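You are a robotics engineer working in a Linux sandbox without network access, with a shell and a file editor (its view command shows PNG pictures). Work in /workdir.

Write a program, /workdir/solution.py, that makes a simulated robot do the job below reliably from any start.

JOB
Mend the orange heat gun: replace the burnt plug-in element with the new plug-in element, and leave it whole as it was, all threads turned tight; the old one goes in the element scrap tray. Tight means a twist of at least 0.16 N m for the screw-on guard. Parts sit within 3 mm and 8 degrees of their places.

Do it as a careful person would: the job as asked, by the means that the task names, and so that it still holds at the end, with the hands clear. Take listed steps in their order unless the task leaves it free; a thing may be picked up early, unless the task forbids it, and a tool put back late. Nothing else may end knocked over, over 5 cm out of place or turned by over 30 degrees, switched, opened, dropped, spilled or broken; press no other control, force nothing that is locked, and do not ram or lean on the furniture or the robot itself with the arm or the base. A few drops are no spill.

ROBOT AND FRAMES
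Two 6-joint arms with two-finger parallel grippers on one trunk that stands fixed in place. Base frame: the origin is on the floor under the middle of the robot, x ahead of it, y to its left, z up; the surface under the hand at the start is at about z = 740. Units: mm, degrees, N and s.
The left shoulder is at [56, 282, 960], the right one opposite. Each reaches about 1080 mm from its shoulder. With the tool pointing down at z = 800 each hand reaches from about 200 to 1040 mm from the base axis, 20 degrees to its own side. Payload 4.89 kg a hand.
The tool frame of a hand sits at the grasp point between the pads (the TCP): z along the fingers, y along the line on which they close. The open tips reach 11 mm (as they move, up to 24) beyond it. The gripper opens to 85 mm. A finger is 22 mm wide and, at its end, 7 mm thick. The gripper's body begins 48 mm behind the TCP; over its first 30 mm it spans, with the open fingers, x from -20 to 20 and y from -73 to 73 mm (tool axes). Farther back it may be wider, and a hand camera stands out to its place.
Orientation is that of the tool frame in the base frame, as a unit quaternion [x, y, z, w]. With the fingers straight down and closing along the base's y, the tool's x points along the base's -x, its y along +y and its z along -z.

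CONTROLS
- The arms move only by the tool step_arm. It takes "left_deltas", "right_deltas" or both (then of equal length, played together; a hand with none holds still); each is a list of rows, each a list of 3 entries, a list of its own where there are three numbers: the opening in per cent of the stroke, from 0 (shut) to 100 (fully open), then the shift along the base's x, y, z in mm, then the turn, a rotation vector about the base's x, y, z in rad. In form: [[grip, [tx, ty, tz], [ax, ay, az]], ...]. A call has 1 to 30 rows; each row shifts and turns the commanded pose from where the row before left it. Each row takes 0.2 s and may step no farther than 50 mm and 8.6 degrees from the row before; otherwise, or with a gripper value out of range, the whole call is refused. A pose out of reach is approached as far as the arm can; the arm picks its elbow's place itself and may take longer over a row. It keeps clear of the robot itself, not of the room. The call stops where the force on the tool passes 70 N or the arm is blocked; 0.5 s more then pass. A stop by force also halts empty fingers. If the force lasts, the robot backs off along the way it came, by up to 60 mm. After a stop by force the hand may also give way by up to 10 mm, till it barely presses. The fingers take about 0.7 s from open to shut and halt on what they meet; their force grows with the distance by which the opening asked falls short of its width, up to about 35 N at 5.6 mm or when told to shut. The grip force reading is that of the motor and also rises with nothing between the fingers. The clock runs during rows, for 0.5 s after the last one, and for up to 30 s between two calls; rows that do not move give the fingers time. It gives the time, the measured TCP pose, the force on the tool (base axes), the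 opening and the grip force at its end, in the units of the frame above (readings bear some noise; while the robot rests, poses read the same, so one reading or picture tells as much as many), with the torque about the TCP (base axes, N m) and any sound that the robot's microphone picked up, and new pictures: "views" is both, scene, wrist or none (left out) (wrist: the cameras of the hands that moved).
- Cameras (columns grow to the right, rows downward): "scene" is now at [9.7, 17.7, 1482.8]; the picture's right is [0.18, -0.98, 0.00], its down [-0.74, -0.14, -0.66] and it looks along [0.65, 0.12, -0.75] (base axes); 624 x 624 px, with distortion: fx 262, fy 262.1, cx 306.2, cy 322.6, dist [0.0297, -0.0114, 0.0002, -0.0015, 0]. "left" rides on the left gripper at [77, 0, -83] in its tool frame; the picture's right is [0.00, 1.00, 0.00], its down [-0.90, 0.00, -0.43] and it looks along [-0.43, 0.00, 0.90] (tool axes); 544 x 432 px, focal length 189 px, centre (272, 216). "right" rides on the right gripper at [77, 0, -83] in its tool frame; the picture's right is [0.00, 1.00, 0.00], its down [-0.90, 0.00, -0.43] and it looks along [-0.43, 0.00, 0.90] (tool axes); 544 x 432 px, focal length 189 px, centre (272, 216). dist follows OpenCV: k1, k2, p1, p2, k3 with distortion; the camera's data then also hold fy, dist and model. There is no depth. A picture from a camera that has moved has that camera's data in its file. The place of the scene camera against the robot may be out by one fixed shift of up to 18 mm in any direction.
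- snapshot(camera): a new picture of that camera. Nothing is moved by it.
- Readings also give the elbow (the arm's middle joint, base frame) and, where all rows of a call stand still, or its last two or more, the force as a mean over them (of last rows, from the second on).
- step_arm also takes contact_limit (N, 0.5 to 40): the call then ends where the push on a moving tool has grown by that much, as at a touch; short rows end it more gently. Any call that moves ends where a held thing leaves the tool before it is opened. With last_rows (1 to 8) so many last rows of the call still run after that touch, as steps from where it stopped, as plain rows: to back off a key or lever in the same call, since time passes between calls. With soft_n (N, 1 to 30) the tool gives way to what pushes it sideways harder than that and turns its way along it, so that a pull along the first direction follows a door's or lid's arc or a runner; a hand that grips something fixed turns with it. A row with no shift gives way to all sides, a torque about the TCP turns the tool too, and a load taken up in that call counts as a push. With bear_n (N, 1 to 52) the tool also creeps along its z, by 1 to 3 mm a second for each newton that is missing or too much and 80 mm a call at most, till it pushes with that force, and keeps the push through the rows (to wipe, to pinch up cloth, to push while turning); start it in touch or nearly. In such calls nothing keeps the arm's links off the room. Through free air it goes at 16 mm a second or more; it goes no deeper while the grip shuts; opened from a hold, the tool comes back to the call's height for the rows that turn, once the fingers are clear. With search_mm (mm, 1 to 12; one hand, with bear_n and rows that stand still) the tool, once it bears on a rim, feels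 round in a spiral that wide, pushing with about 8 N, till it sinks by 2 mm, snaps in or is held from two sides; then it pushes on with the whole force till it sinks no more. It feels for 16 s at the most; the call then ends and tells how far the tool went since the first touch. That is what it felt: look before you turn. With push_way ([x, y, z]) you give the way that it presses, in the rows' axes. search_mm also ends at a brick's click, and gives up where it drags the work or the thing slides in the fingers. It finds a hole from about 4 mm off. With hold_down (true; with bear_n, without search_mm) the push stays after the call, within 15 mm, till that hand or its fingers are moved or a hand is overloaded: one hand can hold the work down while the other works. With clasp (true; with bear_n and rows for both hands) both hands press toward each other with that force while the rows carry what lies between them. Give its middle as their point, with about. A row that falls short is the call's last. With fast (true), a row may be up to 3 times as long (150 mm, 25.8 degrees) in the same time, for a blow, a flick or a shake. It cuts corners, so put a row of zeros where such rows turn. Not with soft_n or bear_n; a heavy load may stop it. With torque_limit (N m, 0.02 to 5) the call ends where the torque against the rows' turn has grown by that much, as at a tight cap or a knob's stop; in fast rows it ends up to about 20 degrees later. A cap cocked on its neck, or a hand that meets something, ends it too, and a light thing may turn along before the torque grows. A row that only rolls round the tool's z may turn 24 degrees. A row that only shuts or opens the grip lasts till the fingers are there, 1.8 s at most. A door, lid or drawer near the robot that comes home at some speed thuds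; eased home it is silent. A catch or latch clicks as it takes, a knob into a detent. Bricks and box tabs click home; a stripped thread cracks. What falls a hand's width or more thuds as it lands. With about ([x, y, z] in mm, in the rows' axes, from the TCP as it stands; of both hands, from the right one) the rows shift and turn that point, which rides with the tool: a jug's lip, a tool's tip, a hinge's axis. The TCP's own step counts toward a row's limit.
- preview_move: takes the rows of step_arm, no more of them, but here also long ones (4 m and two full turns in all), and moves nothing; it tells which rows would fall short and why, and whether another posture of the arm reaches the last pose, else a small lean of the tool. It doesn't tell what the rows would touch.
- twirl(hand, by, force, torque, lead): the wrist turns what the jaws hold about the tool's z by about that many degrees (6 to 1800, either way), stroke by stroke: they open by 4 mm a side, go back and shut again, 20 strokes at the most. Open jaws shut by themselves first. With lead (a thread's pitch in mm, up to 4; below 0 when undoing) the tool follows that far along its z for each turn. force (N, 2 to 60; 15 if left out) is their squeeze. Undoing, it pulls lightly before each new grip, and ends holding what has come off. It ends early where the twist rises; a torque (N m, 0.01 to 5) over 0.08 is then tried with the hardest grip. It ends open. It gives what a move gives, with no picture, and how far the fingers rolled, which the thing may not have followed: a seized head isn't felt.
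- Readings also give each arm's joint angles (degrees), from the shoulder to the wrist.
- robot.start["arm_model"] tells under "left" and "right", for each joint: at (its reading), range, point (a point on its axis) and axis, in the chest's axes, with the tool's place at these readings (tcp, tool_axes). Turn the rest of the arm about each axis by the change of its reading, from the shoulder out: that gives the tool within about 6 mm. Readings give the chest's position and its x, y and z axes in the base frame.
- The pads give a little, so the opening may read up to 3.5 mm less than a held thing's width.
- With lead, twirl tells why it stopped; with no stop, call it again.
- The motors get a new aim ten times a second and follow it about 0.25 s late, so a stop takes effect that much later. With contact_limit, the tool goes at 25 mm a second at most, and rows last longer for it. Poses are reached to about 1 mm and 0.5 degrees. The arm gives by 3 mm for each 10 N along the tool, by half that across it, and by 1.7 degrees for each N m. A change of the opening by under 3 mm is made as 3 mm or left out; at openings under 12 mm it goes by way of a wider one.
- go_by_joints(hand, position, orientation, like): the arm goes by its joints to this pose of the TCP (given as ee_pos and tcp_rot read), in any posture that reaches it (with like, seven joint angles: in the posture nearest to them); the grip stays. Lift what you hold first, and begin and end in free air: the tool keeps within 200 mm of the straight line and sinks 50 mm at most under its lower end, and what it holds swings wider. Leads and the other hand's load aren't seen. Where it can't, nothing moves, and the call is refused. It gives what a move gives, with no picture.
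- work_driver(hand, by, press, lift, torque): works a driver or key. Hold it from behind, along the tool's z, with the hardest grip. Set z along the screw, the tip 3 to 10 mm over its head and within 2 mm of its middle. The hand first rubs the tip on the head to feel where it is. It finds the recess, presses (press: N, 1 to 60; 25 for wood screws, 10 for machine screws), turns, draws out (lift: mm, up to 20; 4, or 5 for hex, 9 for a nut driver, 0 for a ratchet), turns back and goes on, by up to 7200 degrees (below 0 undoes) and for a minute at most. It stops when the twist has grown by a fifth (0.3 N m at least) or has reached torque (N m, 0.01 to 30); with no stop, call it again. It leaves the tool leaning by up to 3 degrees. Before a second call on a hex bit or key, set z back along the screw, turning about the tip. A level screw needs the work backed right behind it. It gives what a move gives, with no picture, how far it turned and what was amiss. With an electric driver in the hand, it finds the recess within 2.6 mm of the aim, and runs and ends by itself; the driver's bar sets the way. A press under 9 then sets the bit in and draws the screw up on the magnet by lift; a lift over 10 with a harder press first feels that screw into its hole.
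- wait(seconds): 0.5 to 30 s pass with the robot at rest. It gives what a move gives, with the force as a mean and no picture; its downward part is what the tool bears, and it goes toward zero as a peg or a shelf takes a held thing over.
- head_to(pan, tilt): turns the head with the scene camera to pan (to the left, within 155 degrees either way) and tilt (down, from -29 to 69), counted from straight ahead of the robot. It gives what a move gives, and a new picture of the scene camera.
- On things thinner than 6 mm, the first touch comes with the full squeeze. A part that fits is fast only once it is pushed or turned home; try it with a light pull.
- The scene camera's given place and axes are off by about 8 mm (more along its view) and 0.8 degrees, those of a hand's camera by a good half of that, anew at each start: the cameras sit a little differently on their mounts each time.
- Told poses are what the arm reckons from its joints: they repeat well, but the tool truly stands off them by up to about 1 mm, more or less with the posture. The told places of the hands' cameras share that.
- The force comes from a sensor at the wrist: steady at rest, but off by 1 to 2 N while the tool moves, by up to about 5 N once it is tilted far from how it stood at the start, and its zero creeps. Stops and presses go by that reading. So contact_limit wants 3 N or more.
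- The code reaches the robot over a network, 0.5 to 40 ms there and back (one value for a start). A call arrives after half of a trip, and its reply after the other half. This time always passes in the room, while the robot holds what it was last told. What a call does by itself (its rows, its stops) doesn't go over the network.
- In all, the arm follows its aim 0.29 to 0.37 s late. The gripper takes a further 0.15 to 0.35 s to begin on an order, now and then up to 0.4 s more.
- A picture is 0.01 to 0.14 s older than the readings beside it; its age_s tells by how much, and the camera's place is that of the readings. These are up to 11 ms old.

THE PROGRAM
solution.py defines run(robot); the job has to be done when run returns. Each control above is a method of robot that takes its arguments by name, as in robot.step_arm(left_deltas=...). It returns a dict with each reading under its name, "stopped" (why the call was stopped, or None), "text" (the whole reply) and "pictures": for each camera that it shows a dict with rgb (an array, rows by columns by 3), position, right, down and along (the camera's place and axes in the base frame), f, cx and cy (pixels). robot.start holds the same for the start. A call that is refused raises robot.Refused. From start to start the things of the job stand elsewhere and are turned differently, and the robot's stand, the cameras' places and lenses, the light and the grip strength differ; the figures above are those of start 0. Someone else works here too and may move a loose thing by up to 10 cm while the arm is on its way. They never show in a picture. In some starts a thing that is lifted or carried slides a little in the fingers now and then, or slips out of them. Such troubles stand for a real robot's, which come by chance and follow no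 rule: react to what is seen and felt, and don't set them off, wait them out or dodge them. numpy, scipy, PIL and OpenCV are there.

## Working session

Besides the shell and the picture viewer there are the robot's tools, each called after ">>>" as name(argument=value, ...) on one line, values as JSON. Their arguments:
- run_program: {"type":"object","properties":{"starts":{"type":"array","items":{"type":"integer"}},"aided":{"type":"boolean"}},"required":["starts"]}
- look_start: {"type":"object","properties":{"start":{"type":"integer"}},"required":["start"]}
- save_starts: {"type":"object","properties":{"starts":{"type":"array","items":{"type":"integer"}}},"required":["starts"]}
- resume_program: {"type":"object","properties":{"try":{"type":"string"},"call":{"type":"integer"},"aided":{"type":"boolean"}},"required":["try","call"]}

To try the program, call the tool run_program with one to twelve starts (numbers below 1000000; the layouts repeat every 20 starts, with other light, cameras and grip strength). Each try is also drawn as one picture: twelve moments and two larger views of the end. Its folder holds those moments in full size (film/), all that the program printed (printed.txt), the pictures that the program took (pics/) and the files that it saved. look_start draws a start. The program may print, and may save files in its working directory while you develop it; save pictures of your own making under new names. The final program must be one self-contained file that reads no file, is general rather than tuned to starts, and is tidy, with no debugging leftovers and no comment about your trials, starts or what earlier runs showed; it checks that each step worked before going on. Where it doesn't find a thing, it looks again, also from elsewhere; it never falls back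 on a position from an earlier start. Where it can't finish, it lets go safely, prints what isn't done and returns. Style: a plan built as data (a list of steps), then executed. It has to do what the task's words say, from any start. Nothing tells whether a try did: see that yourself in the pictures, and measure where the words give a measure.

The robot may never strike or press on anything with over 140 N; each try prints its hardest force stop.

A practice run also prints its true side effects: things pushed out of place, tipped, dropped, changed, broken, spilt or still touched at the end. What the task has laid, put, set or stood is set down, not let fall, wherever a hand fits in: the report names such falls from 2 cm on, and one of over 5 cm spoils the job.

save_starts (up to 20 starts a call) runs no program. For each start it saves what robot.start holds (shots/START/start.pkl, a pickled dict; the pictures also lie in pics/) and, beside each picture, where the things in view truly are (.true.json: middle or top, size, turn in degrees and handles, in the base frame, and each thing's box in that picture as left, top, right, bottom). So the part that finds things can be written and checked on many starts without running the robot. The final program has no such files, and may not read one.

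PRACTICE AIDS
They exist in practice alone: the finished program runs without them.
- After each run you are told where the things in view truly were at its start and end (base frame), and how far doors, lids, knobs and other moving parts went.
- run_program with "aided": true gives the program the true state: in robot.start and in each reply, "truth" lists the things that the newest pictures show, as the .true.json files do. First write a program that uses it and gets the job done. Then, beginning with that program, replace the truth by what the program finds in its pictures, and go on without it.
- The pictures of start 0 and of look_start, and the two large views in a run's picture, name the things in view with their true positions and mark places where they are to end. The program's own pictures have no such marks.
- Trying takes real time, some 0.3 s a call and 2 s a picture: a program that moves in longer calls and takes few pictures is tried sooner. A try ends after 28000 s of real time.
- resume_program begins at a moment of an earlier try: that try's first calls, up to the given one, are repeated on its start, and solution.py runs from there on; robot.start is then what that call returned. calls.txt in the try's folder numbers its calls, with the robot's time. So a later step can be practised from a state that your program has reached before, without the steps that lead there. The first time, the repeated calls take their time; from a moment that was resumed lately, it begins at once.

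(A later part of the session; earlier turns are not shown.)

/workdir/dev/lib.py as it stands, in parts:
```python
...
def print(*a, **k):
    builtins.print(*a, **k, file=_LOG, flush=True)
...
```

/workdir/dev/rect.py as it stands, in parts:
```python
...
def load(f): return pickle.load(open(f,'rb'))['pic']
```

```bash
cd /workdir; sed -n 420,1047p dev/main.py
```

```text
            self.trust_readings()
        raise Trouble(f'the {self.side} hand cannot reach {np.round(position)}')

    def move_z(self, z, touch=None):
        return self.move([*self.aim[:2], z], touch=touch)

    def settle(self, position, rotation):
        """Go to the pose, and again if the hand has come to rest beside it."""
        for _ in range(3):
            self.move(position, rotation)
            if distance(position, self.position) < 0.7:
                break

    def travel(self, position, rotation, height):
        """Rise to the height, cross over and come down to the position."""
        if self.position[Z] < height - 2:
            self.move_z(height)
        self.move([*position[:2], max(height, position[Z])], rotation)
        if position[Z] < height - 2:
            self.move(position, rotation)

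    def reaches(self, position, rotation):
        row = self.row(position - self.aim, spin_between(self.attitude, rotation))
        return 'short by' not in self.robot.preview_move(**{f'{self.side}_deltas': [row]})['text']

    def twirl(self, **arguments):
        reply = self.call('twirl', hand=self.side, **arguments)
        self.trust_readings()
        self.opening = 0.0 if 'still held' in (reply['stopped'] or '') else self.width
        return reply['stopped'] or '', abs(reply['fingers rolled'])


@dataclass
class Hold:
    """How a part sits in the right hand."""
    part: Part
    top: np.ndarray     # the middle of its top, in the tool's frame
    spin: float         # its heading less the hand's
    lean: float         # the lean of the hand at which it is upright
    bias: np.ndarray    # what a fit in the hand's picture adds to its pose


# ---------------------------------------------------------------- the job

class Job:
    def __init__(self, robot):
        self.robot = robot
        readings = dict(robot.start)
        self.left, self.right = Arm(robot, 'left', readings), Arm(robot, 'right', readings)
        self.bench = BENCH
        self.mount = np.zeros(6)
        self.lean = 0.0
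        self.heading = -90 + HALF_FACET     # of the right hand at work, and of the nozzle
        self.axis = None                    # x and y of the gun's barrel
        self.overview = None
        self.tray = None
        self.holder = None                  # x and y of the new element's holder
        self.spots = None                   # points of the bench, and the bare room round each
        self.room = None
        self.places = {}                    # part -> pose of its top where it stands loose
        self.hold = None
        self.gun_held = False

    # ---- looking

    def look(self):
        return View(self.right.call('snapshot', camera='right')['pictures']['right'], self.mount)

    def on_gun(self, height):
        return np.array([*self.axis, self.bench + height, self.heading, 0.0])

    def gun_frame(self, x, y, z):
        """A point given from the foot of the barrel, with y along the handle."""
        return np.array([*self.axis, self.bench]) + turn('z', self.heading + 90 - HALF_FACET) @ [x, y, z]

    @property
    def ceiling(self):
        """The height at which the hand and its load clear everything on the bench."""
        return self.bench + max(part.below + part.grip for part in (GUARD, TUBE)) + CLEARANCE

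    def go(self, position, rotation):
        """Take the right hand there, over the top of the gun unless it is all but there."""
        hand = self.right
        near = distance(position, hand.position) < 30 and np.linalg.norm(spin_between(hand.rotation, rotation)) < 0.3
        hand.travel(position, rotation, position[Z] if near else self.ceiling)

    def sight(self, shape, guess, radius, turns=(0,)):
        """One picture: the view and the pose of the shape near the guess, or None."""
        view = self.look()
        score, pose = view.search(shape, guess, radius, (0,) if shape.round else turns)
        pose = fit([view], shape, pose, (X, Y))
        return (view, pose) if score > 0.45 and view.support(shape, pose) > 0.5 else None

    def seek(self, shape, guess, radius):
        """Look for the shape from higher up, from several sides."""
        rotation = tool(self.heading, self.lean)
        for side in ((0, 0), (-60, -50), (-60, 50), (0, -90), (-110, 0)):
            height = min(guess[Z] + 130, self.ceiling)
            self.go(np.array([*(guess[:2] + side), height if side == (0, 0) else self.ceiling]), rotation)
            seen = self.sight(shape, guess, radius, range(-88, 89, 4))
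            if seen:
                return seen[1]
        return None

    def spot_on_gun(self, shape, height, what):
        """Hover over the shape that tops the gun; gives the view and the pose seen in it."""
        guess = self.on_gun(height)
        self.right.opening = STROKE
        for _ in range(5):
            self.go(guess[:3] + HOVER * UP, tool(self.heading, self.lean))
            seen = self.sight(shape, guess, 25, range(-12, 13, 3))
            if seen and distance(seen[1], guess) < 12:
                self.axis = seen[1][:2]
                return seen
            guess = seen[1] if seen else self.seek(shape, guess, 120)
            if guess is None:
                break
        raise Trouble(f'the {what} is not to be seen')

    def measure_on_gun(self, shape, height, what):
        """The pose of the shape that tops the gun, with its true height, from two sides."""
        for roll in (180, 135, 100, 160):
            first = self.spot_on_gun(shape, height, what)
            roll *= 1 if self.right.reading('joint angles')[-1] < -10 else -1
            self.right.roll(roll)
            second = self.sight(shape, first[1], 18, (-3, 0, 3))
            self.right.roll(-roll)
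            if second:
                pose = self.triangulate(shape, first, second)
                if min(view.support(shape, pose) for view, _ in (first, second)) > 0.45:
                    self.axis = pose[:2]
                    return pose
        raise Trouble(f'the views of the {what} do not agree')

    @staticmethod
    def triangulate(shape, first, second):
        rays = [pose[:3] - view.origin for view, pose in (first, second)]
        lengths = np.linalg.lstsq(np.stack([rays[0], -rays[1]], 1), second[0].origin - first[0].origin, rcond=None)[0]
        start = np.array([*(first[0].origin + lengths[0] * rays[0]), *first[1][3:]])
        return fit((first[0], second[0]), shape, start, (X, Y, Z))

    def measure_built_in(self, part):
        return self.measure_on_gun(SHAPES[part.shape], part.seat + part.height, part.name)

    def locate(self, part):
        """Hover over a loose part, wherever it has got to, till it is seen where it was expected."""
        shape, hand = SHAPES[part.shape], self.right
        for _ in range(7):
            guess = self.places[part]
            hand.opening = part.width + 24
            self.go(guess[:3] + HOVER * UP, tool(self.grip_heading(part, guess), self.lean))
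            seen = self.sight(shape, guess, 25, range(-12, 13, 3))
            pose = seen[1] if seen else self.seek(shape, guess, 150)
            if pose is None:
                break
            pose[HEADING] = self.heading + fold(pose[HEADING] - self.heading, 180)
            self.places[part] = pose
            if seen and distance(pose, guess) < 5:
                return pose
        raise Trouble(f'the {part.name} is not to be seen')

    # ---- keeping clear

    def obstacles(self, but):
        """Upright cylinders (x, y, radius, top) round all that stands on the bench but one part."""
        walls = np.array(outline(72, 57, 0)) @ turn('z', self.tray[HEADING]).T + self.tray[:3]
        return np.array([(*self.gun_frame(x, y, 0)[:2], *size) for x, y, *size in GUN_BULK]
                        + [(*point[:2], 12, 36) for point in walls] + [(*self.holder, 32, 15)]
                        + [(*pose[:2], max(part.width / 2 + 6, 22), pose[Z] - self.bench)
                           for part, pose in self.places.items() if part is not but])

    def grip_heading(self, part, pose):
        """The hand's heading for a loose part: the usual one, unless something is in the way."""
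        is_round = SHAPES[part.shape].round
        usual = self.heading if is_round else pose[HEADING]
        cylinders = self.obstacles(part)
        grip = pose[:3] + (part.grip - part.height - self.bench) * UP

        def merit(spin):
            points = (underside(part.width + 24) @ tool(usual + spin, self.lean).T + grip)[:, None]
            beside = np.linalg.norm(points[..., :2] - cylinders[:, :2], axis=-1) - cylinders[:, 2]
            clearance = np.maximum(beside, points[..., Z] - cylinders[:, 3]).min()
            return min(clearance, 8) - 0.005 * abs(spin) - 0.02 * abs(fold(spin, 180))

        spin = max((spin for spin in range(-165, 181, 15) if is_round or abs(fold(spin, 180)) <= 45), key=merit)
        if merit(spin) < -8:
            raise Trouble(f'there is no room to grip the {part.name}')
        return usual + spin

    def free_spot(self, part):
        """A pose for the part on the bare bench, well away from the gun and the other things."""
        def away_from(place):
            return np.linalg.norm(self.spots - place[:2], axis=-1)

        offsets = self.spots - self.axis
        spare = np.minimum.reduce([self.room - 60, away_from(self.tray) - 160, away_from(self.holder) - 140,
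                                   away_from(self.left.reading('elbow')) - 350,
                                   -140 - offsets[..., X], 70 - offsets[..., Y]]
                                  + [away_from(pose) - 110 for pose in self.places.values()])
        merit = np.minimum(spare, 15) - 0.1 * np.abs(away_from(self.axis) - 235)
        best = np.unravel_index(merit.argmax(), merit.shape)
        if spare[best] < -20:
            raise Trouble('there is no room on the bench')
        return np.array([*self.spots[best], self.bench + part.height, self.heading, 0.0])

    # ---- getting ready

    def find_gun(self):
        views = [View(picture) for picture in self.robot.start['pictures'].values()]
        for direction in ((0, 50), (25, 45), (-25, 45), (0, 35), None):
            score, pose = max((view.search_colours(GUN, (650, 100), 450, range(-30, 31, 15), 8) for view in views),
                              key=lambda match: match[0])
            if score > 0.65:
                self.axis, self.heading = pose[:2], self.heading + pose[HEADING]
                return
            if direction:
                reply = self.right.call('head_to', pan=direction[0], tilt=direction[1])
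                views = [View(reply['pictures']['scene'])]
        raise Trouble('the gun is not to be seen')

    def find_new_element(self):
        self.left.opening = 72.0
        self.left.move([self.axis[X] - 80, self.axis[Y] + 300, self.bench + 410], tool(90))
        for side in ((-50, -130), (-90, -230), (-130, -40), (-10, -260)):
            self.right.move([*(self.axis + side), self.bench + 380], tool(180))
            view = self.look()
            self.overview = self.overview or view
            score, pose = view.search_colours(SPARE, self.axis, 420, step=4)
            if score > 0.7:
                self.places[NEW] = pose + [0, 0, HOLDER_FLOOR + NEW.height, 0, 0]
                return
        raise Trouble('the new element is not to be seen')

    def calibrate_camera(self):
        """Find how the camera sits on the hand by looking at the element's cap from all round."""
        stations = [(-90, 0, 0, 130), (-90, 0, 0, 30), (-180, 25, 0, 40), (-180, 0, -60, 70),
                    (-270, 0, 0, 30), (-270, 0, 0, 130), (-180, 0, 20, 100)]
        for _ in range(3):
            cap, sightings = self.places[NEW], []
            self.right.move([*cap[:2], cap[Z] + 170], tool(-90))
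            for heading, lean, aside, height in stations:
                self.right.move(cap[:3] + [0, aside, height], tool(heading, lean))
                view = self.look()
                score, pose = view.search(CAP, cap, 30)
                pose = fit([view], CAP, pose, (X, Y, Z))
                if score > 0.5 and view.support(CAP, pose) > 0.6:
                    sightings.append((view, view.trace(CAP, pose, 1.4)))
                    self.mount, cap = fit_mount(sightings, self.places[NEW])
            if sum(view.support(CAP, cap) > 0.65 for view, _ in sightings) >= len(stations) - 1:
                self.places[NEW], self.holder = cap, cap[:2]
                self.bench = cap[Z] - HOLDER_FLOOR - NEW.height
                self.overview.remount(self.mount)
                return
            self.mount = np.zeros(6)
            self.right.move_z(self.ceiling)
            self.find_new_element()
        raise Trouble('the views of the new element do not agree')

    def measure_gun(self):
        """Lean the hand as little as lets it reach over the gun; find the barrel's axis."""
        guess = self.on_gun(NOZZLE.seat + NOZZLE.height)
        score, pose = self.overview.search(SLOT, guess, 70, range(-20, 21, 4))
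        if score > 0.45:
            self.axis, self.heading = pose[:2], pose[HEADING]
        self.right.travel(self.gun_frame(-40, -130, self.ceiling - self.bench), tool(self.heading), self.ceiling)
        top = np.array([*self.axis, self.ceiling + 22])
        leans = [lean for lean in (0, 6, 12, 18, 24) if self.right.reaches(top, tool(self.heading, lean))]
        if not leans:
            raise Trouble('the gun is out of reach')
        self.lean = leans[0]
        self.heading = self.measure_on_gun(SLOT, NOZZLE.seat + NOZZLE.height, NOZZLE.name)[HEADING]

    def survey_bench(self):
        """Find the tray, and map where the bench is bare."""
        score, self.tray = self.overview.search_colours(TRAY, self.axis, 480, range(0, 180, 12))
        if score < 0.7:
            self.tray = self.find_tray(self.gun_frame(-80, -220, 0), 400)
        step = 5.0
        grid = np.stack(np.meshgrid(np.arange(-400, 0, step), np.arange(-520, 220, step), indexing='ij'), -1)
        self.spots = grid + self.axis
        points = np.dstack([self.spots, np.full(grid.shape[:2], self.bench)])
        bare = cv2.medianBlur((self.overview.sample('bench', points) > 0).astype(np.uint8), 7)
        self.room = step * cv2.distanceTransform(np.pad(bare, 1), cv2.DIST_L2, 5)[1:-1, 1:-1]

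    def find_tray(self, near, radius):
        for side in ((0, 0), (-70, 0), (-40, -110), (-90, 90)):
            self.go(np.array([*(near[:2] + side), self.ceiling]), tool(self.heading, self.lean))
            score, pose = self.look().search_colours(TRAY, near, radius, range(0, 180, 12))
            if score > 0.65:
                return pose
        raise Trouble('the scrap tray is not to be seen')

    def hold_gun(self):
        out, height, width = HANDLE
        for _ in range(3):
            rotation = tool(self.heading + 180 - HALF_FACET, 30)
            handle, along, across = self.gun_frame(0, out, height), rotation[:, 2], rotation[:, 1]
            self.left.move(handle - 150 * along, rotation)
            self.left.move(handle - 75 * along, rotation)
            self.gun_held = True
            if self.sight(SLOT, self.on_gun(NOZZLE.seat + NOZZLE.height), 3):
                if not self.left.move(handle, rotation, touch=8):
                    break
            self.let_go_of_gun()
            self.heading = self.measure_built_in(NOZZLE)[HEADING]
        else:
            raise Trouble('the left hand does not get round the handle')
        unloaded = self.left.force()
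        self.left.set_opening(0)
        for _ in range(4):
            strain = (self.left.force() - unloaded) @ across
            if abs(strain) < 1.5:
                break
            self.left.play([self.left.row(0.15 * strain * across)])
        if abs(self.left.width - width) > 4:
            raise Trouble('the left hand did not get hold of the handle')

    def let_go_of_gun(self):
        if self.gun_held:
            self.left.set_opening(72)
            self.left.move(self.left.position - 150 * self.left.rotation[:, 2])
            self.gun_held = False

    # ---- gripping and carrying

    def hand_heading(self):
        side = -self.right.rotation[:, 1]
        return np.degrees(np.arctan2(side[Y], side[X])) - 90

    def held_pose(self):
        hand, hold = self.right, self.hold
        heading = self.hand_heading()
        lean = -np.degrees(np.arcsin(hand.rotation[Z, 0]))
        return np.array([*(hand.position + hand.rotation @ hold.top), heading + hold.spin, lean - hold.lean])

    def hand_for(self, pose):
        """The hand's position and rotation that put the held part upright at the pose."""
        rotation = tool(pose[HEADING] - self.hold.spin, self.hold.lean)
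        return pose[:3] - rotation @ self.hold.top, rotation

    def close_on(self, part, pose):
        """Shut the jaws; True if they have the part that stands at the pose."""
        hand = self.right
        hand.set_opening(0)
        if abs(hand.width - part.width) > 2.5:
            return False
        top = hand.rotation.T @ (pose[:3] - hand.position) * (1, 0, 1)
        spin = 0.0 if SHAPES[part.shape].round else fold(pose[HEADING] - self.hand_heading(), 180)
        self.hold = Hold(part, top, spin, self.lean, np.zeros(5))
        self.places.pop(part, None)
        return True

    def grasp(self, part, pose, heading):
        """Grip the part that stands at the pose; False if it is no longer there."""
        hand, shape = self.right, SHAPES[part.shape]
        rotation = tool(heading, self.lean)
        target = pose[:3] + (part.grip - part.height) * UP
        hand.opening = part.width + 24
        hand.settle([*pose[:2], pose[Z] + 26], rotation)
        seen = self.sight(shape, pose, 6)
        if not seen or distance(seen[1], pose) > 3 or hand.move(target, rotation, touch=5):
            hand.move_z(pose[Z] + HOVER)
            return False
        hand.settle(target, rotation)
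        if not self.close_on(part, pose):
            self.release(part)
            return False
        view, held = self.look(), self.held_pose()
        if not shape.round:
            held = view.search(shape, held, 2.5, np.arange(-10, 11, 2.5))[1]
            self.hold.spin = fit([view], shape, held, (X, Y))[HEADING] - self.hand_heading()
        self.hold.bias = self.fit_in_hand(view, self.held_pose()) - self.held_pose()
        return True

    def fit_in_hand(self, view, pose):
        shape = SHAPES[self.hold.part.shape]
        return fit([view], shape, pose, (X, Y, Z, TILT) if shape in (RIM, BORE) else (X, Y))

    def check_hold(self):
        """Look at the part in the hand; True if it still sits as it was gripped."""
        hand, hold = self.right, self.hold
        shape = SHAPES[hold.part.shape]
        if hand.width < hold.part.width - 8:
            raise Dropped(f'the {hold.part.name} is no longer in the hand')
        view, expected = self.look(), self.held_pose()
        seen = self.fit_in_hand(view, expected + hold.bias)
        change = seen - hold.bias - expected
        return view.support(shape, seen) > 0.35 and distance(change, (0, 0)) < 2.5 and abs(change[TILT]) < 2.5

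    def release(self, part):
        hand = self.right
        hand.set_opening(part.width + 22)
        self.hold = None
        hand.move_z(hand.position[Z] + part.height - part.grip + HOVER)

    def carry_to(self, pose, gap):
        """Bring the held part to a gap over the pose."""
        position, rotation = self.hand_for(pose)
        self.go(position + gap * UP, rotation)

    def set_down(self, pose):
        """Stand the held part at the pose and see that it stays."""
        part = self.hold.part
        self.carry_to(pose, 45)
        self.check_hold()
        position, rotation = self.hand_for(pose)
        if not self.right.move(position - 10 * UP, rotation, touch=4):
            raise Trouble(f'the {part.name} did not meet the surface')
        self.release(part)
        self.places[part] = pose
        seen = self.sight(SHAPES[part.shape], pose, 25, range(-12, 13, 3))
        self.places[part] = seen[1] if seen else self.locate(part)

    def park(self, part):
        self.set_down(self.free_spot(part))

    def pick_up(self, part):
        """Grip a part that stands loose, with the hand square to it."""
        for _ in range(6):
            pose = self.locate(part)
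            if self.grasp(part, pose, self.grip_heading(part, pose)):
                self.right.move_z(self.right.position[Z] + 40)
                if abs(self.hold.spin) < 10:
                    return
                self.park(part)
        raise Trouble(f'the {part.name} cannot be gripped')

    # ---- taking apart

    def grip_on_gun(self, part):
        for _ in range(3):
            shape = SHAPES[part.shape]
            _, pose = self.spot_on_gun(shape, part.seat + part.height, part.name)
            if self.grasp(part, pose, self.heading if shape.round else pose[HEADING]):
                return
        raise Trouble(f'the {part.name} cannot be gripped')

    def pull_off(self, part):
        """Pull a push fit apart, the left hand pressing down as hard as the right one pulls."""
        left, right = self.left, self.right
        self.grip_on_gun(part)
        start, unloaded, pressed = right.position[Z], right.force()[Z], 3.0
        left.play([left.row(-pressed * UP)])
        try:
            for _ in range(20):
                press = 2.0 if pressed < 14 and unloaded - right.reading('wrist_force')[Z] > 0.9 * pressed else 0.0
                pressed += press
                right.play([right.row(2.5 * UP), right.row()],
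                           left_deltas=left.count([left.row(-press * UP), left.row()]))
                if right.position[Z] > start + part.below - part.seat + 2:
                    return
            raise Trouble(f'the {part.name} does not come off')
        finally:
            left.play([left.row(pressed * UP)])

    def draw_up(self, part):
        """Lift the held part clear of what it sits on; False if it is caught."""
        return not self.right.move_z(self.bench + part.below + part.grip + 5, touch=18)

    def lift_off(self, part):
        self.grip_on_gun(part)
        if not self.draw_up(part):
            raise Trouble(f'the {part.name} does not come off')

    def centre_on_guard(self, rise):
        """Put the open hand round the guard, square to it, at whatever roll it has."""
        hand = self.right
        hand.opening = GUARD.width + 16
        hand.settle([*self.axis, self.bench + GUARD.seat + GUARD.grip + 1 + rise], tool(self.hand_heading()))

    def unscrew(self, part):
        """Undo the guard, let it rest on its thread and take it with the hand's working lean."""
        hand = self.right
        self.measure_built_in(TUBE)
        target = np.array([*self.axis, self.bench + part.seat + part.grip + 1])
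        hand.move(target + 28 * UP, tool(self.heading))
        if hand.move(target, touch=5):
            raise Trouble('the hand does not get round the guard')
        resting = self.on_gun(part.seat + part.height + GUARD_PITCH * GUARD_TURNS - 1)
        target = resting[:3] + (part.grip - part.height) * UP
        for _ in range(8):
            self.centre_on_guard(0)
            why, _ = hand.twirl(by=-405, force=30, lead=-GUARD_PITCH)
            if 'come off' not in why:
                continue
            hand.move(target - 5 * UP, touch=4)
            hand.set_opening(part.width + 16)
            hand.settle(target - UP, tool(self.heading, self.lean))
            if self.close_on(part, resting) and self.draw_up(part):
                return
            hand.set_opening(part.width + 16)
            self.hold = None
        raise Trouble('the guard does not come off its thread')

    def scrap(self, part):
        """Stand the part in the middle of the tray, once the tray is seen to stand still."""
        for _ in range(6):
            pose = np.array([*self.tray[:2], self.bench + TRAY_FLOOR + part.height, self.heading, 0.0])
            self.carry_to(pose, 110)
            score, seen = self.look().search_colours(TRAY, self.tray, 140, range(0, 180, 12))
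            if score > 0.55 and distance(seen, self.tray) < 9:
                self.set_down(pose)
                return
            self.tray = seen if score > 0.55 else self.find_tray(self.tray, 250)
        raise Trouble('the scrap tray does not stand still')

    # ---- building up

    def fit_part(self, part, base, fasten, take_off):
        """Fetch the part, lower it onto the shape that tops the gun and fasten it.

        If it does not go on or does not sit right, it is put down and gripped afresh.
        """
        for _ in range(4):
            seat = self.measure_on_gun(SHAPES[base], part.below, f'seat of the {part.name}')
            seat[Z], seat[HEADING] = self.bench + part.seat + part.height, self.heading
            self.pick_up(part)
            self.right.clicked = False
            if self.lower_onto(part, seat):
                if fasten(self, part):
                    return
                take_off(self, part)
            self.park(part)
        raise Trouble(f'the {part.name} does not go onto its seat')

    def lower_onto(self, part, seat):
        """True once the part is down on its seat; else it is left hanging over the gun."""
        hand, over = self.right, part.below - part.seat
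        for aside in ((0, 0), (0, 1.3), (0, -1.3), (1.3, 0), (-1.3, 0)):
            self.carry_to(seat, over + CLEARANCE)
            if not self.check_hold():
                return False
            position, rotation = self.hand_for(seat + [*aside, 0, 0, 0])
            hand.settle(position + (over + 4) * UP, rotation)
            hand.move(position - 4 * UP, rotation, touch=4)
            if hand.position[Z] < position[Z] + part.play:
                return True
        self.carry_to(seat, over + CLEARANCE)
        return False

    def leave_seated(self, part):
        """Let go of the part; True if it is then seen to sit in its place."""
        self.release(part)
        pose = self.measure_built_in(part)
        square = SHAPES[part.shape].round or abs(fold(pose[HEADING] - self.heading, 180)) < 5
        return square and abs(pose[Z] - self.bench - part.seat - part.height) < 2.2

    def push_home(self, part):
        hand = self.right
        for _ in range(18):
            last = hand.clicked or hand.reading('wrist_force')[Z] > 48
            hand.play([hand.row(-2 * UP), hand.row()])
            if last:
                break
        hand.play([hand.row((hand.position - hand.aim - 1) * UP), hand.row()])
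        return self.leave_seated(part) and hand.clicked

    def screw_tight(self, part):
        """Turn the guard till the twist is reached; True if that is at the end of its thread."""
        hand = self.right
        hand.set_opening(part.width + 16)
        self.hold = None
        turned, tight = 0.0, False
        while not tight and turned < 360 * (GUARD_TURNS + 3):
            self.centre_on_guard(2)
            why, rolled = hand.twirl(by=405, force=20, lead=GUARD_PITCH, torque=GUARD_TORQUE)
            turned, tight = turned + max(rolled, 45), 'torque asked' in why
        hand.set_opening(part.width + 24)
        hand.move_z(self.bench + TUBE.seat + TUBE.height + 18)
        hand.move(hand.aim, tool(self.heading, self.lean))
        return tight and turned > 360 * (GUARD_TURNS - 0.6)

    def check_gun(self):
        pose = self.measure_built_in(NOZZLE)
        if abs(pose[Z] - self.bench - NOZZLE.seat - NOZZLE.height) > 2.5:
            raise Trouble('the gun does not stand as it did')

    def withdraw(self):
        self.right.travel(self.gun_frame(-150, -200, self.ceiling + 60 - self.bench), tool(self.heading), self.ceiling)

    def give_up(self):
        """Put down what is held and take both hands away, as far as that can be done."""
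        for action in (lambda: self.hold and self.park(self.hold.part),
                       lambda: self.right.set_opening(STROKE),
                       lambda: self.axis is not None and self.withdraw(),
                       self.let_go_of_gun):
            try:
                action()
            except (Trouble, self.robot.Refused) as trouble:
                print(f'While letting go: {trouble}')


PLAN = [
    ('find the gun', Job.find_gun),
    ('find the new element', Job.find_new_element),
    ('calibrate the hand camera', Job.calibrate_camera),
    ('measure the gun', Job.measure_gun),
    ('find the tray and room for the parts', Job.survey_bench),
    ('hold the gun', Job.hold_gun),
    ('pull the nozzle off', Job.pull_off, NOZZLE),
    ('put the nozzle down', Job.park, NOZZLE),
    ('unscrew the guard', Job.unscrew, GUARD),
    ('put the guard down', Job.park, GUARD),
    ('lift the tube and its sleeve off', Job.lift_off, TUBE),
    ('put the tube down', Job.park, TUBE),
    ('pull the burnt element out', Job.pull_off, BURNT),
    ('put the burnt element in the scrap tray', Job.scrap, BURNT),
    ('plug the new element in', Job.fit_part, NEW, 'socket', Job.push_home, Job.pull_off),
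    ('put the tube and its sleeve back', Job.fit_part, TUBE, 'cap', Job.leave_seated, Job.lift_off),
    ('screw the guard on tight', Job.fit_part, GUARD, 'rim', Job.screw_tight, Job.unscrew),
    ('push the nozzle on', Job.fit_part, NOZZLE, 'rim', Job.push_home, Job.pull_off),
    ('let go of the gun', Job.let_go_of_gun),
    ('check the gun', Job.check_gun),
    ('take the hands away', Job.withdraw),
]


def run(robot):
    job = Job(robot)
    for index, (words, action, *arguments) in enumerate(PLAN):
        try:
            action(job, *arguments)
        except (Trouble, robot.Refused) as trouble:
            print(f'Could not {words}: {trouble}.')
            job.give_up()
            print('Not done: ' + '; '.join(step[0] for step in PLAN[index:]) + '.')
            return
    print('The heat gun is mended.')
```

```bash
cd /workdir; cat dev/wrap.py dev/mk.sh dev/replay.py dev/ed.py dev/mont.py; ls runs/026_start2 | head -30; ls shots
```

```text
# ======== development wrapper (logging only) ========
import builtins as _b, pickle as _pk, time as _t, traceback as _tb
np.set_printoptions(suppress=True, linewidth=250, precision=2)
_LOG = open('log.txt', 'a'); _TR = {}; _N = [0]
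def _log(*a): _b.print(*a, file=_LOG, flush=True)
def _truth(n):
    key = {'outlet tube': 'tube', 'burnt element': 'burnt', 'new element': 'new p'}.get(n, n)
    o = [o for k, o in _TR.items() if key in k]
    return ' '.join(f"T[{key} {o['centre']} top {o['foot_top_z'][1]} yaw {o['yaw']} tilt {o['tilt']}]" for o in o[:1]).replace('.0', '')
class _Spy:
    def __init__(s, robot): s._r = robot; s.start = robot.start; s.Refused = robot.Refused; s.seen(robot.start)
    def seen(s, r):
        for o in r.get('truth') or []:
            if 'centre' in o: _TR[o['name']] = o
        r.pop('truth', None)
    def __getattr__(s, name):
        def f(**k):
            r = getattr(s._r, name)(**k); _N[0] += 1; tr = r.get('truth'); s.seen(r)
            h = 'left' if 'left_deltas' in k and 'right_deltas' not in k else 'right'
            if name == 'snapshot':
                pic = dict(r['pictures'][k['camera']]); fn = 'v%03d' % _N[0]
                cv2.imwrite(fn + '.png', pic.pop('rgb')[:, :, ::-1]); _pk.dump(dict(pic=pic, p=_JOB[0].right.position, R=_JOB[0].right.rotation, truth=tr, mount=_JOB[0].mount), open(fn + '.pkl', 'wb'))
                _log(f'  #{_N[0]} snapshot'); return r
            if name == 'preview_move': _log(f'  #{_N[0]} preview', r['text'][:300].replace('\n', '|')); return r
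            x = ' | '.join(l for l in r['text'].split('\n') if not l.startswith(('clock', 'left_', 'right_', 'chest', 'head ', 'right joints', 'left joints')))
            x = x.replace("the force on the tool changed by as much as was asked; the commanded pose now lies on the row's line, as far along as the tool got", 'TOUCH')
            R = Rotation.from_quat(r[h + '_tcp_rot']).as_matrix()
            hd = np.degrees(np.arctan2(R[1, 0], R[0, 0])); both = f" L={r['left_ee_pos']} {r['left_wrist_force']}" if 'left_deltas' in k and 'right_deltas' in k else ''
            e = ''
            if name == 'step_arm' and h == 'right' and not r['stopped']:
                arm = _JOB[0].right; a, A = arm.aim, arm.attitude
                for _, sh, sp in k['right_deltas']: a = a + sh; A = Rotation.from_rotvec(sp).as_matrix() @ A
                e = f" e={(np.array(r['right_ee_pos']) - a).round(1).tolist()}{np.degrees(spin_between(A, R)).round(1).tolist()}"
            _log(f"  #{_N[0]} [{r['clock']:.0f}] {h[0]} {name[:5]}{'*' if 'contact_limit' in k else ''} p={r[h + '_ee_pos']} h={hd:.1f} z={np.degrees(R[:2, 2]).round(1).tolist()} j7={r[h + '_joint angles'][-1]} f={r[h + '_wrist_force']} w={r[h + '_width']}{e}{both}".replace(', ', ' '), '## ' + x[:400] if x else '')
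            return r
        return f
def _show(v):
    if isinstance(v, Part): return v.name
    if isinstance(v, Shape): return [k for k, s in {**SHAPES, 'gun': GUN, 'spare': SPARE, 'tray': TRAY}.items() if s is v][0]
    if isinstance(v, View): return 'view'
    if isinstance(v, tuple) and v and isinstance(v[0], View): return _show(v[1])
    if isinstance(v, (tuple, list)): return '(' + ' '.join(map(_show, v)) + ')'
    if isinstance(v, (float, np.floating)): return f'{v:.2f}'
    return ' '.join(str(v).split())
def _trace(cls, name, before=False):
    f = getattr(cls, name)
    def g(s, *a, **k):
        if before: _log(f'> {name}', *map(_show, a))
        r = f(s, *a, **k)
        t = [_truth(x.name) for x in a if isinstance(x, Part)] + [_truth(x) for x in a if isinstance(x, str)]
        if name in ('check_hold', 'fit_in_hand') and s.hold: t = [_truth(s.hold.part.name), 'expected', _show(s.held_pose()), 'bias', _show(s.hold.bias)]
        if name == 'sight' and r: t = ['support %.2f' % r[0].support(a[0], r[1])]
        if name == 'fit_in_hand': t += ['support %.2f' % a[0].support(SHAPES[s.hold.part.shape], r)]
        _log(f'< {name}', *map(_show, a[:1]), '->', _show(r), *t)
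        return r
    setattr(cls, name, g)
for _n in ('sight', 'measure_on_gun', 'check_hold', 'fit_in_hand', 'locate', 'grip_heading', 'free_spot', 'leave_seated'): _trace(Job, _n)
for _n in ('seek', 'grasp', 'set_down', 'lower_onto', 'pick_up'): _trace(Job, _n, True)
_trace(View, 'search_colours')
_fm = fit_mount
def fit_mount(s, c):
    r = _fm(s, c); _log('< mount', r[0], r[1], [round(v.support(CAP, r[1]), 2) for v, _ in s]); return r
_JOB = []; _init = Job.__init__
def _i(s, robot): _init(s, robot); _JOB.append(s)
Job.__init__ = _i
def _step(words, f):
    def g(job, *a):
        _log('=====', words); return f(job, *a)
    return g
PLAN = [(w, _step(w, f), *a) for w, f, *a in PLAN][:_STEPS]
_run = run
def run(robot):
    try: _run(_Spy(robot))
    except Exception: _log(_tb.format_exc()); raise
    _log('FINAL', *[_truth(n) for n in ('nozzle', 'guard', 'tube', 'sleeve', 'new p', 'burnt', 'body')], 'lean', _JOB[0].lean)
#!/bin/bash
# usage: mk.sh [steps] [extra python]
cd /workdir; { cat dev/main.py; echo "_STEPS = ${1:-99}"; echo -e "$2"; cat dev/wrap.py; } > solution.py; python3 -c "
import ast;ast.parse(open('/workdir/solution.py').read())"
import re,glob,sys,pickle,cv2,numpy as np,importlib
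sys.path.insert(0,'/workdir/dev'); import main as M
np.set_printoptions(suppress=True,precision=2,linewidth=200)
def view(run,n):
    m=pickle.load(open(f'{run}/v{n:03d}.pkl','rb')); m['pic']['rgb']=cv2.imread(f'{run}/v{n:03d}.png')[:,:,::-1].copy()
    return M.View(m['pic'],m['mount']),m
def sights(run,shape):
    last=None;step='';out=[]
    for l in open(f'{run}/log.txt'):
        if l.startswith('====='): step=l[6:].strip()
        k=re.match(r'\s+#(\d+) snap',l)
        if k: n=int(k[1])
        k=re.match(r'< sight (\w+) -> (None|\[.*?\])',l)
        if k and k[1]==shape:
            if k[2]!='None': last=np.array(k[2][1:-1].split(),float)
            if last is not None: out.append((step,n,last.copy(),k[2]!='None'))
    return out
class Ed:
    def __init__(s,p='/workdir/dev/main.py'): s.p=p; s.s=open(p).read()
    def between(s,a,b): i=s.s.index(a); return s.s[i:s.s.index(b,i)]
    def rep(s,old,new):
        assert s.s.count(old)==1,(s.s.count(old),old[:80]); s.s=s.s.replace(old,new)
    def block(s,a,b,new): s.rep(s.between(a,b),new)
    def save(s): open(s.p,'w').write(s.s)
import sys,cv2,numpy as np
# usage: mont.py out cols scale [crop x0,y0,x1,y1|-] files...
out,cols,sc,crop=sys.argv[1],int(sys.argv[2]),float(sys.argv[3]),sys.argv[4]
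ims=[]
for f in sys.argv[5:]:
    im=cv2.imread(f)
    if crop!='-':
        x0,y0,x1,y1=map(int,crop.split(',')); im=im[y0:y1,x0:x1]
    im=cv2.resize(im,None,fx=sc,fy=sc,interpolation=cv2.INTER_CUBIC if sc>=1 else cv2.INTER_AREA)
    lab=f.replace('runs/','').replace('.png','').replace('/pics','').replace('/files','')
    cv2.putText(im,lab[-34:],(3,14),0,0.45,(0,255,255),1)
    ims.append(im)
h=max(i.shape[0] for i in ims); w=max(i.shape[1] for i in ims)
ims=[cv2.copyMakeBorder(i,0,h-i.shape[0],0,w-i.shape[1],0) for i in ims]
while len(ims)%cols: ims.append(np.zeros_like(ims[0]))
cv2.imwrite(out,np.vstack([np.hstack(ims[i:i+cols]) for i in range(0,len(ims),cols)]))
calls.txt
film
film.png
log.txt
pics
printed.txt
solution.py
v003.pkl
v003.png
v006.pkl
v006.png
v008.pkl
v008.png
v010.pkl
v010.png
v012.pkl
v012.png
v014.pkl
v014.png
v016.pkl
v016.png
v018.pkl
v018.png
v028.pkl
v028.png
v030.pkl
v030.png
v034.pkl
v034.png
v040.pkl
0
1
10
11
12
13
14
15
16
17
18
19
2
3
4
5
6
7
8
9
```

```bash
cd /workdir; awk '/===== screw the guard/,0' runs/026_start2/log.txt | cut -c1-260 | head -90
```

```text
===== screw the guard on tight
  #209 [395] r step_ p=[603.5 120.8 1018.5] h=-82.6 z=[0.4 -0.1] j7=-62.5 f=[0.4 0.0 -0.6] w=85.1 e=[0.4 -0.3 -0.3][-0.1 -0.4 -0.1] 
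  #210 snapshot
< sight rim -> [603.01 121.31 980.77 -82.49 0. ] support 1.00
  #211 [398] r step_ p=[603.8 121.0 1019.3] h=97.5 z=[0.1 -0.1] j7=117.4 f=[0.5 -0.1 -1.0] w=85.1 e=[0.6 0.0 0.6][-0.1 0.0 0.1] 
  #212 snapshot
< sight rim -> [603.03 121.02 980.77 -82.49 0. ] support 0.98
  #213 [400] r step_ p=[603.5 120.5 1018.8] h=-82.3 z=[0.1 0.1] j7=-63.0 f=[0.5 -0.1 -0.2] w=85.1 e=[0.3 -0.5 0.1][0.1 0.0 0.2] 
< measure_on_gun rim -> [603.02 121.16 980.97 -82.49 0. ] 
> pick_up guard
< grip_heading guard -> -82.49 T[guard [391, -85, 767] top 795 yaw -1 tilt 0]
  #214 [402] r step_ p=[603.0 120.7 1063.6] h=-82.3 z=[0.1 0.1] j7=-62.9 f=[0.1 -0.1 0.0] w=76.6 e=[-0.2 -0.3 -0.2][0.1 0.0 0.2] 
  #215 [404] r step_ p=[392.8 -84.5 1063.4] h=-82.3 z=[0.1 0.2] j7=-69.0 f=[0.5 0.0 -0.3] w=76.6 e=[0.3 -0.6 -0.4][0.2 -0.1 0.2] 
  #216 [407] r step_ p=[392.5 -84.9 834.3] h=-82.3 z=[0.1 0.1] j7=-69.0 f=[0.1 -0.8 0.1] w=76.6 e=[0.0 -1.0 0.5][0.1 -0.1 0.2] 
  #217 snapshot
< sight bore -> [392.52 -84.25 795.77 -82.49 0. ] support 1.00
< locate guard -> [392.52 -84.25 795.77 -82.49 0. ] T[guard [391, -85, 767] top 795 yaw -1 tilt 0]
< grip_heading guard -> -82.49 T[guard [391, -85, 767] top 795 yaw -1 tilt 0]
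> grasp guard [392.52 -84.25 795.77 -82.49 0. ] -82.49
  #218 [408] r step_ p=[392.6 -84.9 822.2] h=-82.8 z=[0.1 -0.4] j7=-68.3 f=[0.0 0.0 -0.3] w=76.6 e=[0.1 -0.7 0.4][-0.4 -0.1 -0.3] 
  #219 snapshot
< sight bore -> [392.52 -84.09 795.77 -82.49 0. ] support 1.00
  #220 [409] r step_* p=[392.2 -84.2 803.8] h=-82.8 z=[0.1 -0.4] j7=-68.2 f=[0.8 0.1 0.2] w=76.6 e=[-0.3 0.0 0.0][-0.4 -0.1 -0.3] 
  #221 [410] r step_ p=[392.2 -84.2 803.9] h=-82.8 z=[0.1 -0.4] j7=-68.2 f=[0.4 -0.4 0.5] w=76.6 e=[-0.3 0.0 0.1][-0.4 -0.1 -0.3] 
  #222 [412] r step_ p=[392.1 -84.3 803.9] h=-82.8 z=[0.2 -0.2] j7=-68.3 f=[0.7 -0.2 0.0] w=51.5 e=[-0.3 -0.1 0.1][-0.1 -0.1 -0.2] 
  #223 snapshot
< fit_in_hand view -> [393.13 -83.74 795.84 -82.78 0.51] T[guard [392, -85, 768] top 795 yaw -1 tilt 0] expected [392.12 -84.3 795.77 -82.78 -0.17] bias [0. 0. 0. 0. 0.] support 1.00
< grasp guard -> True T[guard [392, -85, 768] top 795 yaw -1 tilt 0]
  #224 [414] r step_ p=[392.1 -84.2 843.8] h=-82.8 z=[0.2 -0.2] j7=-68.2 f=[0.0 0.0 -0.7] w=51.5 e=[-0.3 0.0 -0.1][-0.1 -0.1 -0.2] 
< pick_up guard -> None T[guard [392, -85, 807] top 835 yaw -1 tilt 0]
> lower_onto guard [603.02 121.16 927.77 -82.49 0. ]
  #225 [416] r step_ p=[392.1 -84.4 1063.6] h=-82.8 z=[0.2 -0.2] j7=-68.3 f=[1.0 -0.4 -0.9] w=51.5 e=[-0.3 -0.2 -0.2][-0.0 -0.1 -0.2] 
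  #226 [419] r step_ p=[603.3 120.8 1063.7] h=-82.3 z=[-0.2 -0.0] j7=-62.9 f=[0.2 0.3 -0.4] w=51.5 e=[0.3 -0.3 -0.1][-0.0 0.2 0.2] 
  #227 snapshot
< fit_in_hand view -> [ 604.16 121.24 1055.24 -82.3 1.05] T[guard [603, 120, 1027] top 1055 yaw 0 tilt 0] expected [ 603.27 120.82 1055.57 -82.3 0.01] bias [1.01 0.56 0.07 0. 0.69] support 0.83
< check_hold -> True T[guard [603, 120, 1027] top 1055 yaw 0 tilt 0] expected [ 603.27 120.82 1055.57 -82.3 0.01] bias [1.01 0.56 0.07 0. 0.69]
  #228 [420] r step_ p=[603.3 120.9 1047.9] h=-82.3 z=[-0.2 -0.0] j7=-62.9 f=[0.1 -0.1 -0.2] w=51.5 e=[0.3 -0.2 -0.0][-0.0 0.2 0.2] 
  #229 [423] r step_* p=[603.2 121.1 989.6] h=-82.3 z=[-0.2 -0.0] j7=-62.9 f=[0.1 0.2 0.3] w=51.5 ## stopped in row 3 (right hand): TOUCH
  #230 [424] r step_ p=[602.8 121.0 1061.9] h=-82.3 z=[-0.2 -0.0] j7=-62.9 f=[0.1 -0.1 -0.3] w=51.5 e=[-0.4 -0.1 -0.0][0.0 -0.0 -0.0] 
  #231 [426] r step_ p=[602.8 121.1 1061.9] h=-82.8 z=[0.4 0.1] j7=-62.3 f=[0.3 -0.3 -1.0] w=51.5 e=[-0.2 -0.0 -0.0][0.1 -0.4 -0.3] 
  #232 snapshot
< fit_in_hand view -> [ 604.12 121.7 1053.72 -82.78 0.33] T[guard [603, 121, 1026] top 1053 yaw -1 tilt 0] expected [ 602.85 121.14 1053.77 -82.78 0.06] bias [1.01 0.56 0.07 0. 0.69] support 0.77
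< check_hold -> True T[guard [603, 121, 1026] top 1053 yaw -1 tilt 0] expected [ 602.85 121.14 1053.77 -82.78 0.06] bias [1.01 0.56 0.07 0. 0.69]
  #233 [427] r step_ p=[602.5 122.2 1048.3] h=-82.8 z=[0.4 0.1] j7=-62.2 f=[0.2 -0.5 -0.2] w=51.5 e=[-0.5 -0.2 0.4][0.1 -0.4 -0.3] 
  #234 [431] r step_* p=[603.0 122.2 954.2] h=-82.7 z=[0.2 0.0] j7=-62.4 f=[0.5 0.2 -0.9] w=51.5 ## stopped in row 4 (right hand): TOUCH
  #235 [433] r step_ p=[602.9 122.0 1062.1] h=-82.7 z=[0.2 0.0] j7=-62.4 f=[0.7 0.2 -1.8] w=51.5 e=[-0.1 -0.2 0.2][-0.0 0.0 0.0] 
  #236 [434] r step_ p=[603.1 121.3 1061.7] h=-82.1 z=[-0.3 -0.0] j7=-63.0 f=[0.3 -0.3 -1.2] w=51.5 e=[0.1 0.2 -0.2][-0.0 0.3 0.4] 
  #237 snapshot
< fit_in_hand view -> [ 604.58 121.18 1053.37 -82.13 4.39] T[guard [603, 121, 1025] top 1053 yaw 0 tilt 0] expected [ 603.05 121.32 1053.57 -82.13 0.02] bias [1.01 0.56 0.07 0. 0.69] support 0.31
< check_hold -> False T[guard [603, 121, 1025] top 1053 yaw 0 tilt 0] expected [ 603.05 121.32 1053.57 -82.13 0.02] bias [1.01 0.56 0.07 0. 0.69]
< lower_onto guard -> False T[guard [603, 121, 1025] top 1053 yaw 0 tilt 0]
< free_spot guard -> [391.32 -84.53 795.77 -82.49 0. ] T[guard [603, 121, 1025] top 1053 yaw 0 tilt 0]
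> set_down [391.32 -84.53 795.77 -82.49 0. ]
  #238 [435] r step_ p=[603.1 121.4 1063.4] h=-82.1 z=[-0.3 -0.0] j7=-63.0 f=[0.5 0.1 -1.2] w=51.5 e=[0.1 0.2 -0.4][-0.0 0.2 0.3] 
  #239 [438] r step_ p=[391.4 -85.1 1063.9] h=-82.6 z=[0.0 -0.3] j7=-68.5 f=[0.0 -0.2 -0.8] w=51.5 e=[0.1 -0.5 0.1][-0.3 -0.0 -0.1] 
  #240 [440] r step_ p=[391.3 -84.8 849.0] h=-82.6 z=[0.2 0.2] j7=-68.6 f=[0.5 0.6 -1.0] w=51.5 e=[-0.0 -0.2 0.1][0.2 -0.2 -0.1] 
  #241 snapshot
< fit_in_hand view -> [392.81 -87.98 843.69 -82.62 0.72] T[guard [391, -85, 813] top 840 yaw -1 tilt 0] expected [391.32 -84.75 840.87 -82.62 0.15] bias [1.01 0.56 0.07 0. 0.69] support 0.47
< check_hold -> False T[guard [391, -85, 813] top 840 yaw -1 tilt 0] expected [391.32 -84.75 840.87 -82.62 0.15] bias [1.01 0.56 0.07 0. 0.69]
  #242 [441] r step_* p=[391.7 -84.5 844.5] h=-82.6 z=[0.2 0.3] j7=-68.6 f=[0.7 -0.1 0.2] w=51.5 ## stopped in row 1 (right hand): TOUCH
  #243 [443] r step_ p=[391.7 -84.5 844.4] h=-82.6 z=[0.2 0.3] j7=-68.6 f=[0.2 -0.5 -0.5] w=73.6 e=[0.0 0.0 -0.1][0.0 0.0 -0.0] 
  #244 [444] r step_ p=[391.4 -84.6 874.1] h=-82.6 z=[0.2 0.3] j7=-68.6 f=[0.7 -0.4 -1.0] w=73.6 e=[-0.3 -0.1 -0.3][0.0 0.0 -0.0] 
  #245 snapshot
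< sight bore -> None
< grip_heading guard -> -82.49 T[guard [377, -87, 767] top 795 yaw -4 tilt 0]
  #246 [445] r step_ p=[391.5 -84.4 833.7] h=-82.1 z=[-0.2 -0.4] j7=-68.9 f=[0.1 -0.5 0.6] w=76.6 e=[0.2 0.1 -0.1][-0.4 0.2 0.4] 
  #247 snapshot
< sight bore -> None
> seek bore [391.32 -84.53 795.77 -82.49 0. ] 150
  #248 [447] r step_ p=[390.8 -84.8 925.6] h=-82.1 z=[-0.1 -0.3] j7=-68.9 f=[0.1 0.2 -0.5] w=76.6 e=[-0.6 -0.3 -0.2][-0.2 0.1 0.3] 
  #249 [448] r step_ p=[390.9 -84.8 925.6] h=-82.6 z=[-0.3 0.1] j7=-68.7 f=[0.3 -0.6 -0.6] w=76.6 e=[-0.4 -0.3 -0.2][0.1 0.3 -0.1] 
  #250 snapshot
< sight bore -> [370.55 -69.08 795.77 -82.49 0. ] support 0.53
< seek bore -> [370.55 -69.08 795.77 -82.49 0. ]
< grip_heading guard -> -82.49 T[guard [377, -87, 767] top 795 yaw -4 tilt 0]
  #251 [450] r step_ p=[370.0 -68.9 833.4] h=-82.6 z=[0.0 -0.0] j7=-65.5 f=[1.0 -0.1 0.1] w=76.6 e=[-0.6 0.2 -0.4][-0.0 0.0 -0.1] 
  #252 snapshot
< sight bore -> None
> seek bore [370.55 -69.08 795.77 -82.49 0. ] 150
  #253 [451] r step_ p=[370.2 -69.7 925.9] h=-82.7 z=[0.2 0.0] j7=-65.5 f=[0.5 0.0 -1.0] w=76.6 e=[-0.2 -0.7 0.1][0.0 -0.2 -0.2] 
  #254 [452] r step_ p=[371.1 -69.5 925.6] h=-82.7 z=[0.0 -0.0] j7=-65.5 f=[0.1 0.3 -0.7] w=76.6 e=[0.5 -0.4 -0.2][0.0 -0.0 -0.2] 
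  #255 snapshot
< sight bore -> [375.89 -73.26 795.77 -82.49 0. ] support 0.58
< seek bore -> [375.89 -73.26 795.77 -82.49 0. ]
< grip_heading guard -> -82.49 T[guard [377, -87, 767] top 795 yaw -4 tilt 0]
  #256 [454] r step_ p=[375.2 -73.4 834.0] h=-82.6 z=[0.0 -0.0] j7=-66.3 f=[0.4 0.1 -0.1] w=76.6 e=[-0.7 -0.1 0.2][0.0 0.0 -0.1] 
  #257 snapshot
< sight bore -> None
> seek bore [375.89 -73.26 795.77 -82.49 0. ] 150
  #258 [456] r step_ p=[375.8 -73.5 925.6] h=-82.7 z=[0.2 0.0] j7=-66.3 f=[0.4 -0.2 -0.3] w=76.6 e=[0.1 -0.2 -0.2][0.0 -0.2 -0.2] 
```

```bash
cd /workdir; python3 - <<'E'
import pickle
m=pickle.load(open('runs/026_start2/v210.pkl','rb'))
for o in m['truth']: print({k:v for k,v in o.items() if k!='box'})
print()
for n in (227,232,237,241):
  m=pickle.load(open(f'runs/026_start2/v{n}.pkl','rb'))
  print(n,[(o['name'],o.get('centre'),o.get('tilt')) for o in m['truth'] if any(k in o['name'] for k in ('tube','sleeve','guard','new p','body'))])
E
python3 dev/mont.py pics/f2.png 3 1.6 150,130,400,380 runs/026_start2/v{210,223,227,232,237,241}.png
```

```text
{'name': 'flanged outlet tube', 'centre': [602.0, 120.0, 931.0], 'size': [48.0, 48.0, 98.0], 'yaw': -91.0, 'tilt': 0, 'foot_top_z': [882.0, 980.0]}
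{'name': 'mica sleeve', 'centre': [602.0, 121.0, 903.0], 'size': [42.0, 42.0, 35.0], 'yaw': -91.0, 'tilt': 0, 'foot_top_z': [885.0, 920.0]}
{'name': 'new plug-in element', 'centre': [601.0, 120.0, 917.0], 'size': [31.0, 31.0, 90.0], 'yaw': -91.0, 'tilt': 0, 'foot_top_z': [872.0, 962.0]}
{'name': 'screw-on guard', 'centre': [391.0, -85.0, 767.0], 'size': [62.0, 62.0, 55.0], 'yaw': -1.0, 'tilt': 0, 'foot_top_z': [740.0, 795.0]}
{'name': 'wide nozzle', 'centre': [381.0, 39.0, 769.0], 'size': [56.0, 41.0, 58.0], 'yaw': -91.0, 'tilt': 0, 'foot_top_z': [740.0, 798.0]}
{'name': 'element scrap tray', 'top': [515.0, -209.0, 744.0], 'size': [138.0, 108.0], 'yaw': -98.0}
{'name': 'stripped gun body', 'centre': [601.0, 185.0, 815.0], 'size': [202.0, 72.0, 134.0], 'yaw': -90.0, 'tilt': 0, 'foot_top_z': [748.0, 882.0]}
{'name': 'hot end leaflet', 'centre': [791.0, 304.0, 873.0], 'size': [420.0, 193.0, 265.0], 'yaw': -85.0, 'tilt': 0, 'foot_top_z': [740.0, 1005.0]}
{'name': 'element scrap tray', 'centre': [515.0, -209.0, 757.0], 'size': [150.0, 120.0, 35.0], 'yaw': -98.0, 'tilt': 0, 'foot_top_z': [740.0, 775.0]}

227 [('flanged outlet tube', [602.0, 120.0, 931.0], 0), ('mica sleeve', [602.0, 120.0, 903.0], 0), ('new plug-in element', [601.0, 120.0, 917.0], 0), ('screw-on guard', [603.0, 120.0, 1027.0], 0), ('stripped gun body', [601.0, 185.0, 815.0], 0)]
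232 [('flanged outlet tube', [601.0, 120.0, 931.0], 0), ('mica sleeve', [601.0, 120.0, 903.0], 0), ('new plug-in element', [601.0, 120.0, 917.0], 0), ('screw-on guard', [603.0, 121.0, 1026.0], 0), ('stripped gun body', [601.0, 185.0, 815.0], 0)]
237 [('flanged outlet tube', [601.0, 120.0, 1009.0], 2), ('new plug-in element', [601.0, 120.0, 917.0], 0), ('screw-on guard', [603.0, 121.0, 1025.0], 0), ('stripped gun body', [601.0, 185.0, 815.0], 0)]
241 [('flanged outlet tube', [387.0, -87.0, 795.0], 4), ('mica sleeve', [385.0, -87.0, 767.0], 4), ('new plug-in element', [601.0, 120.0, 917.0], 0), ('screw-on guard', [391.0, -85.0, 813.0], 0), ('stripped gun body', [601.0, 185.0, 815.0], 0)]
```

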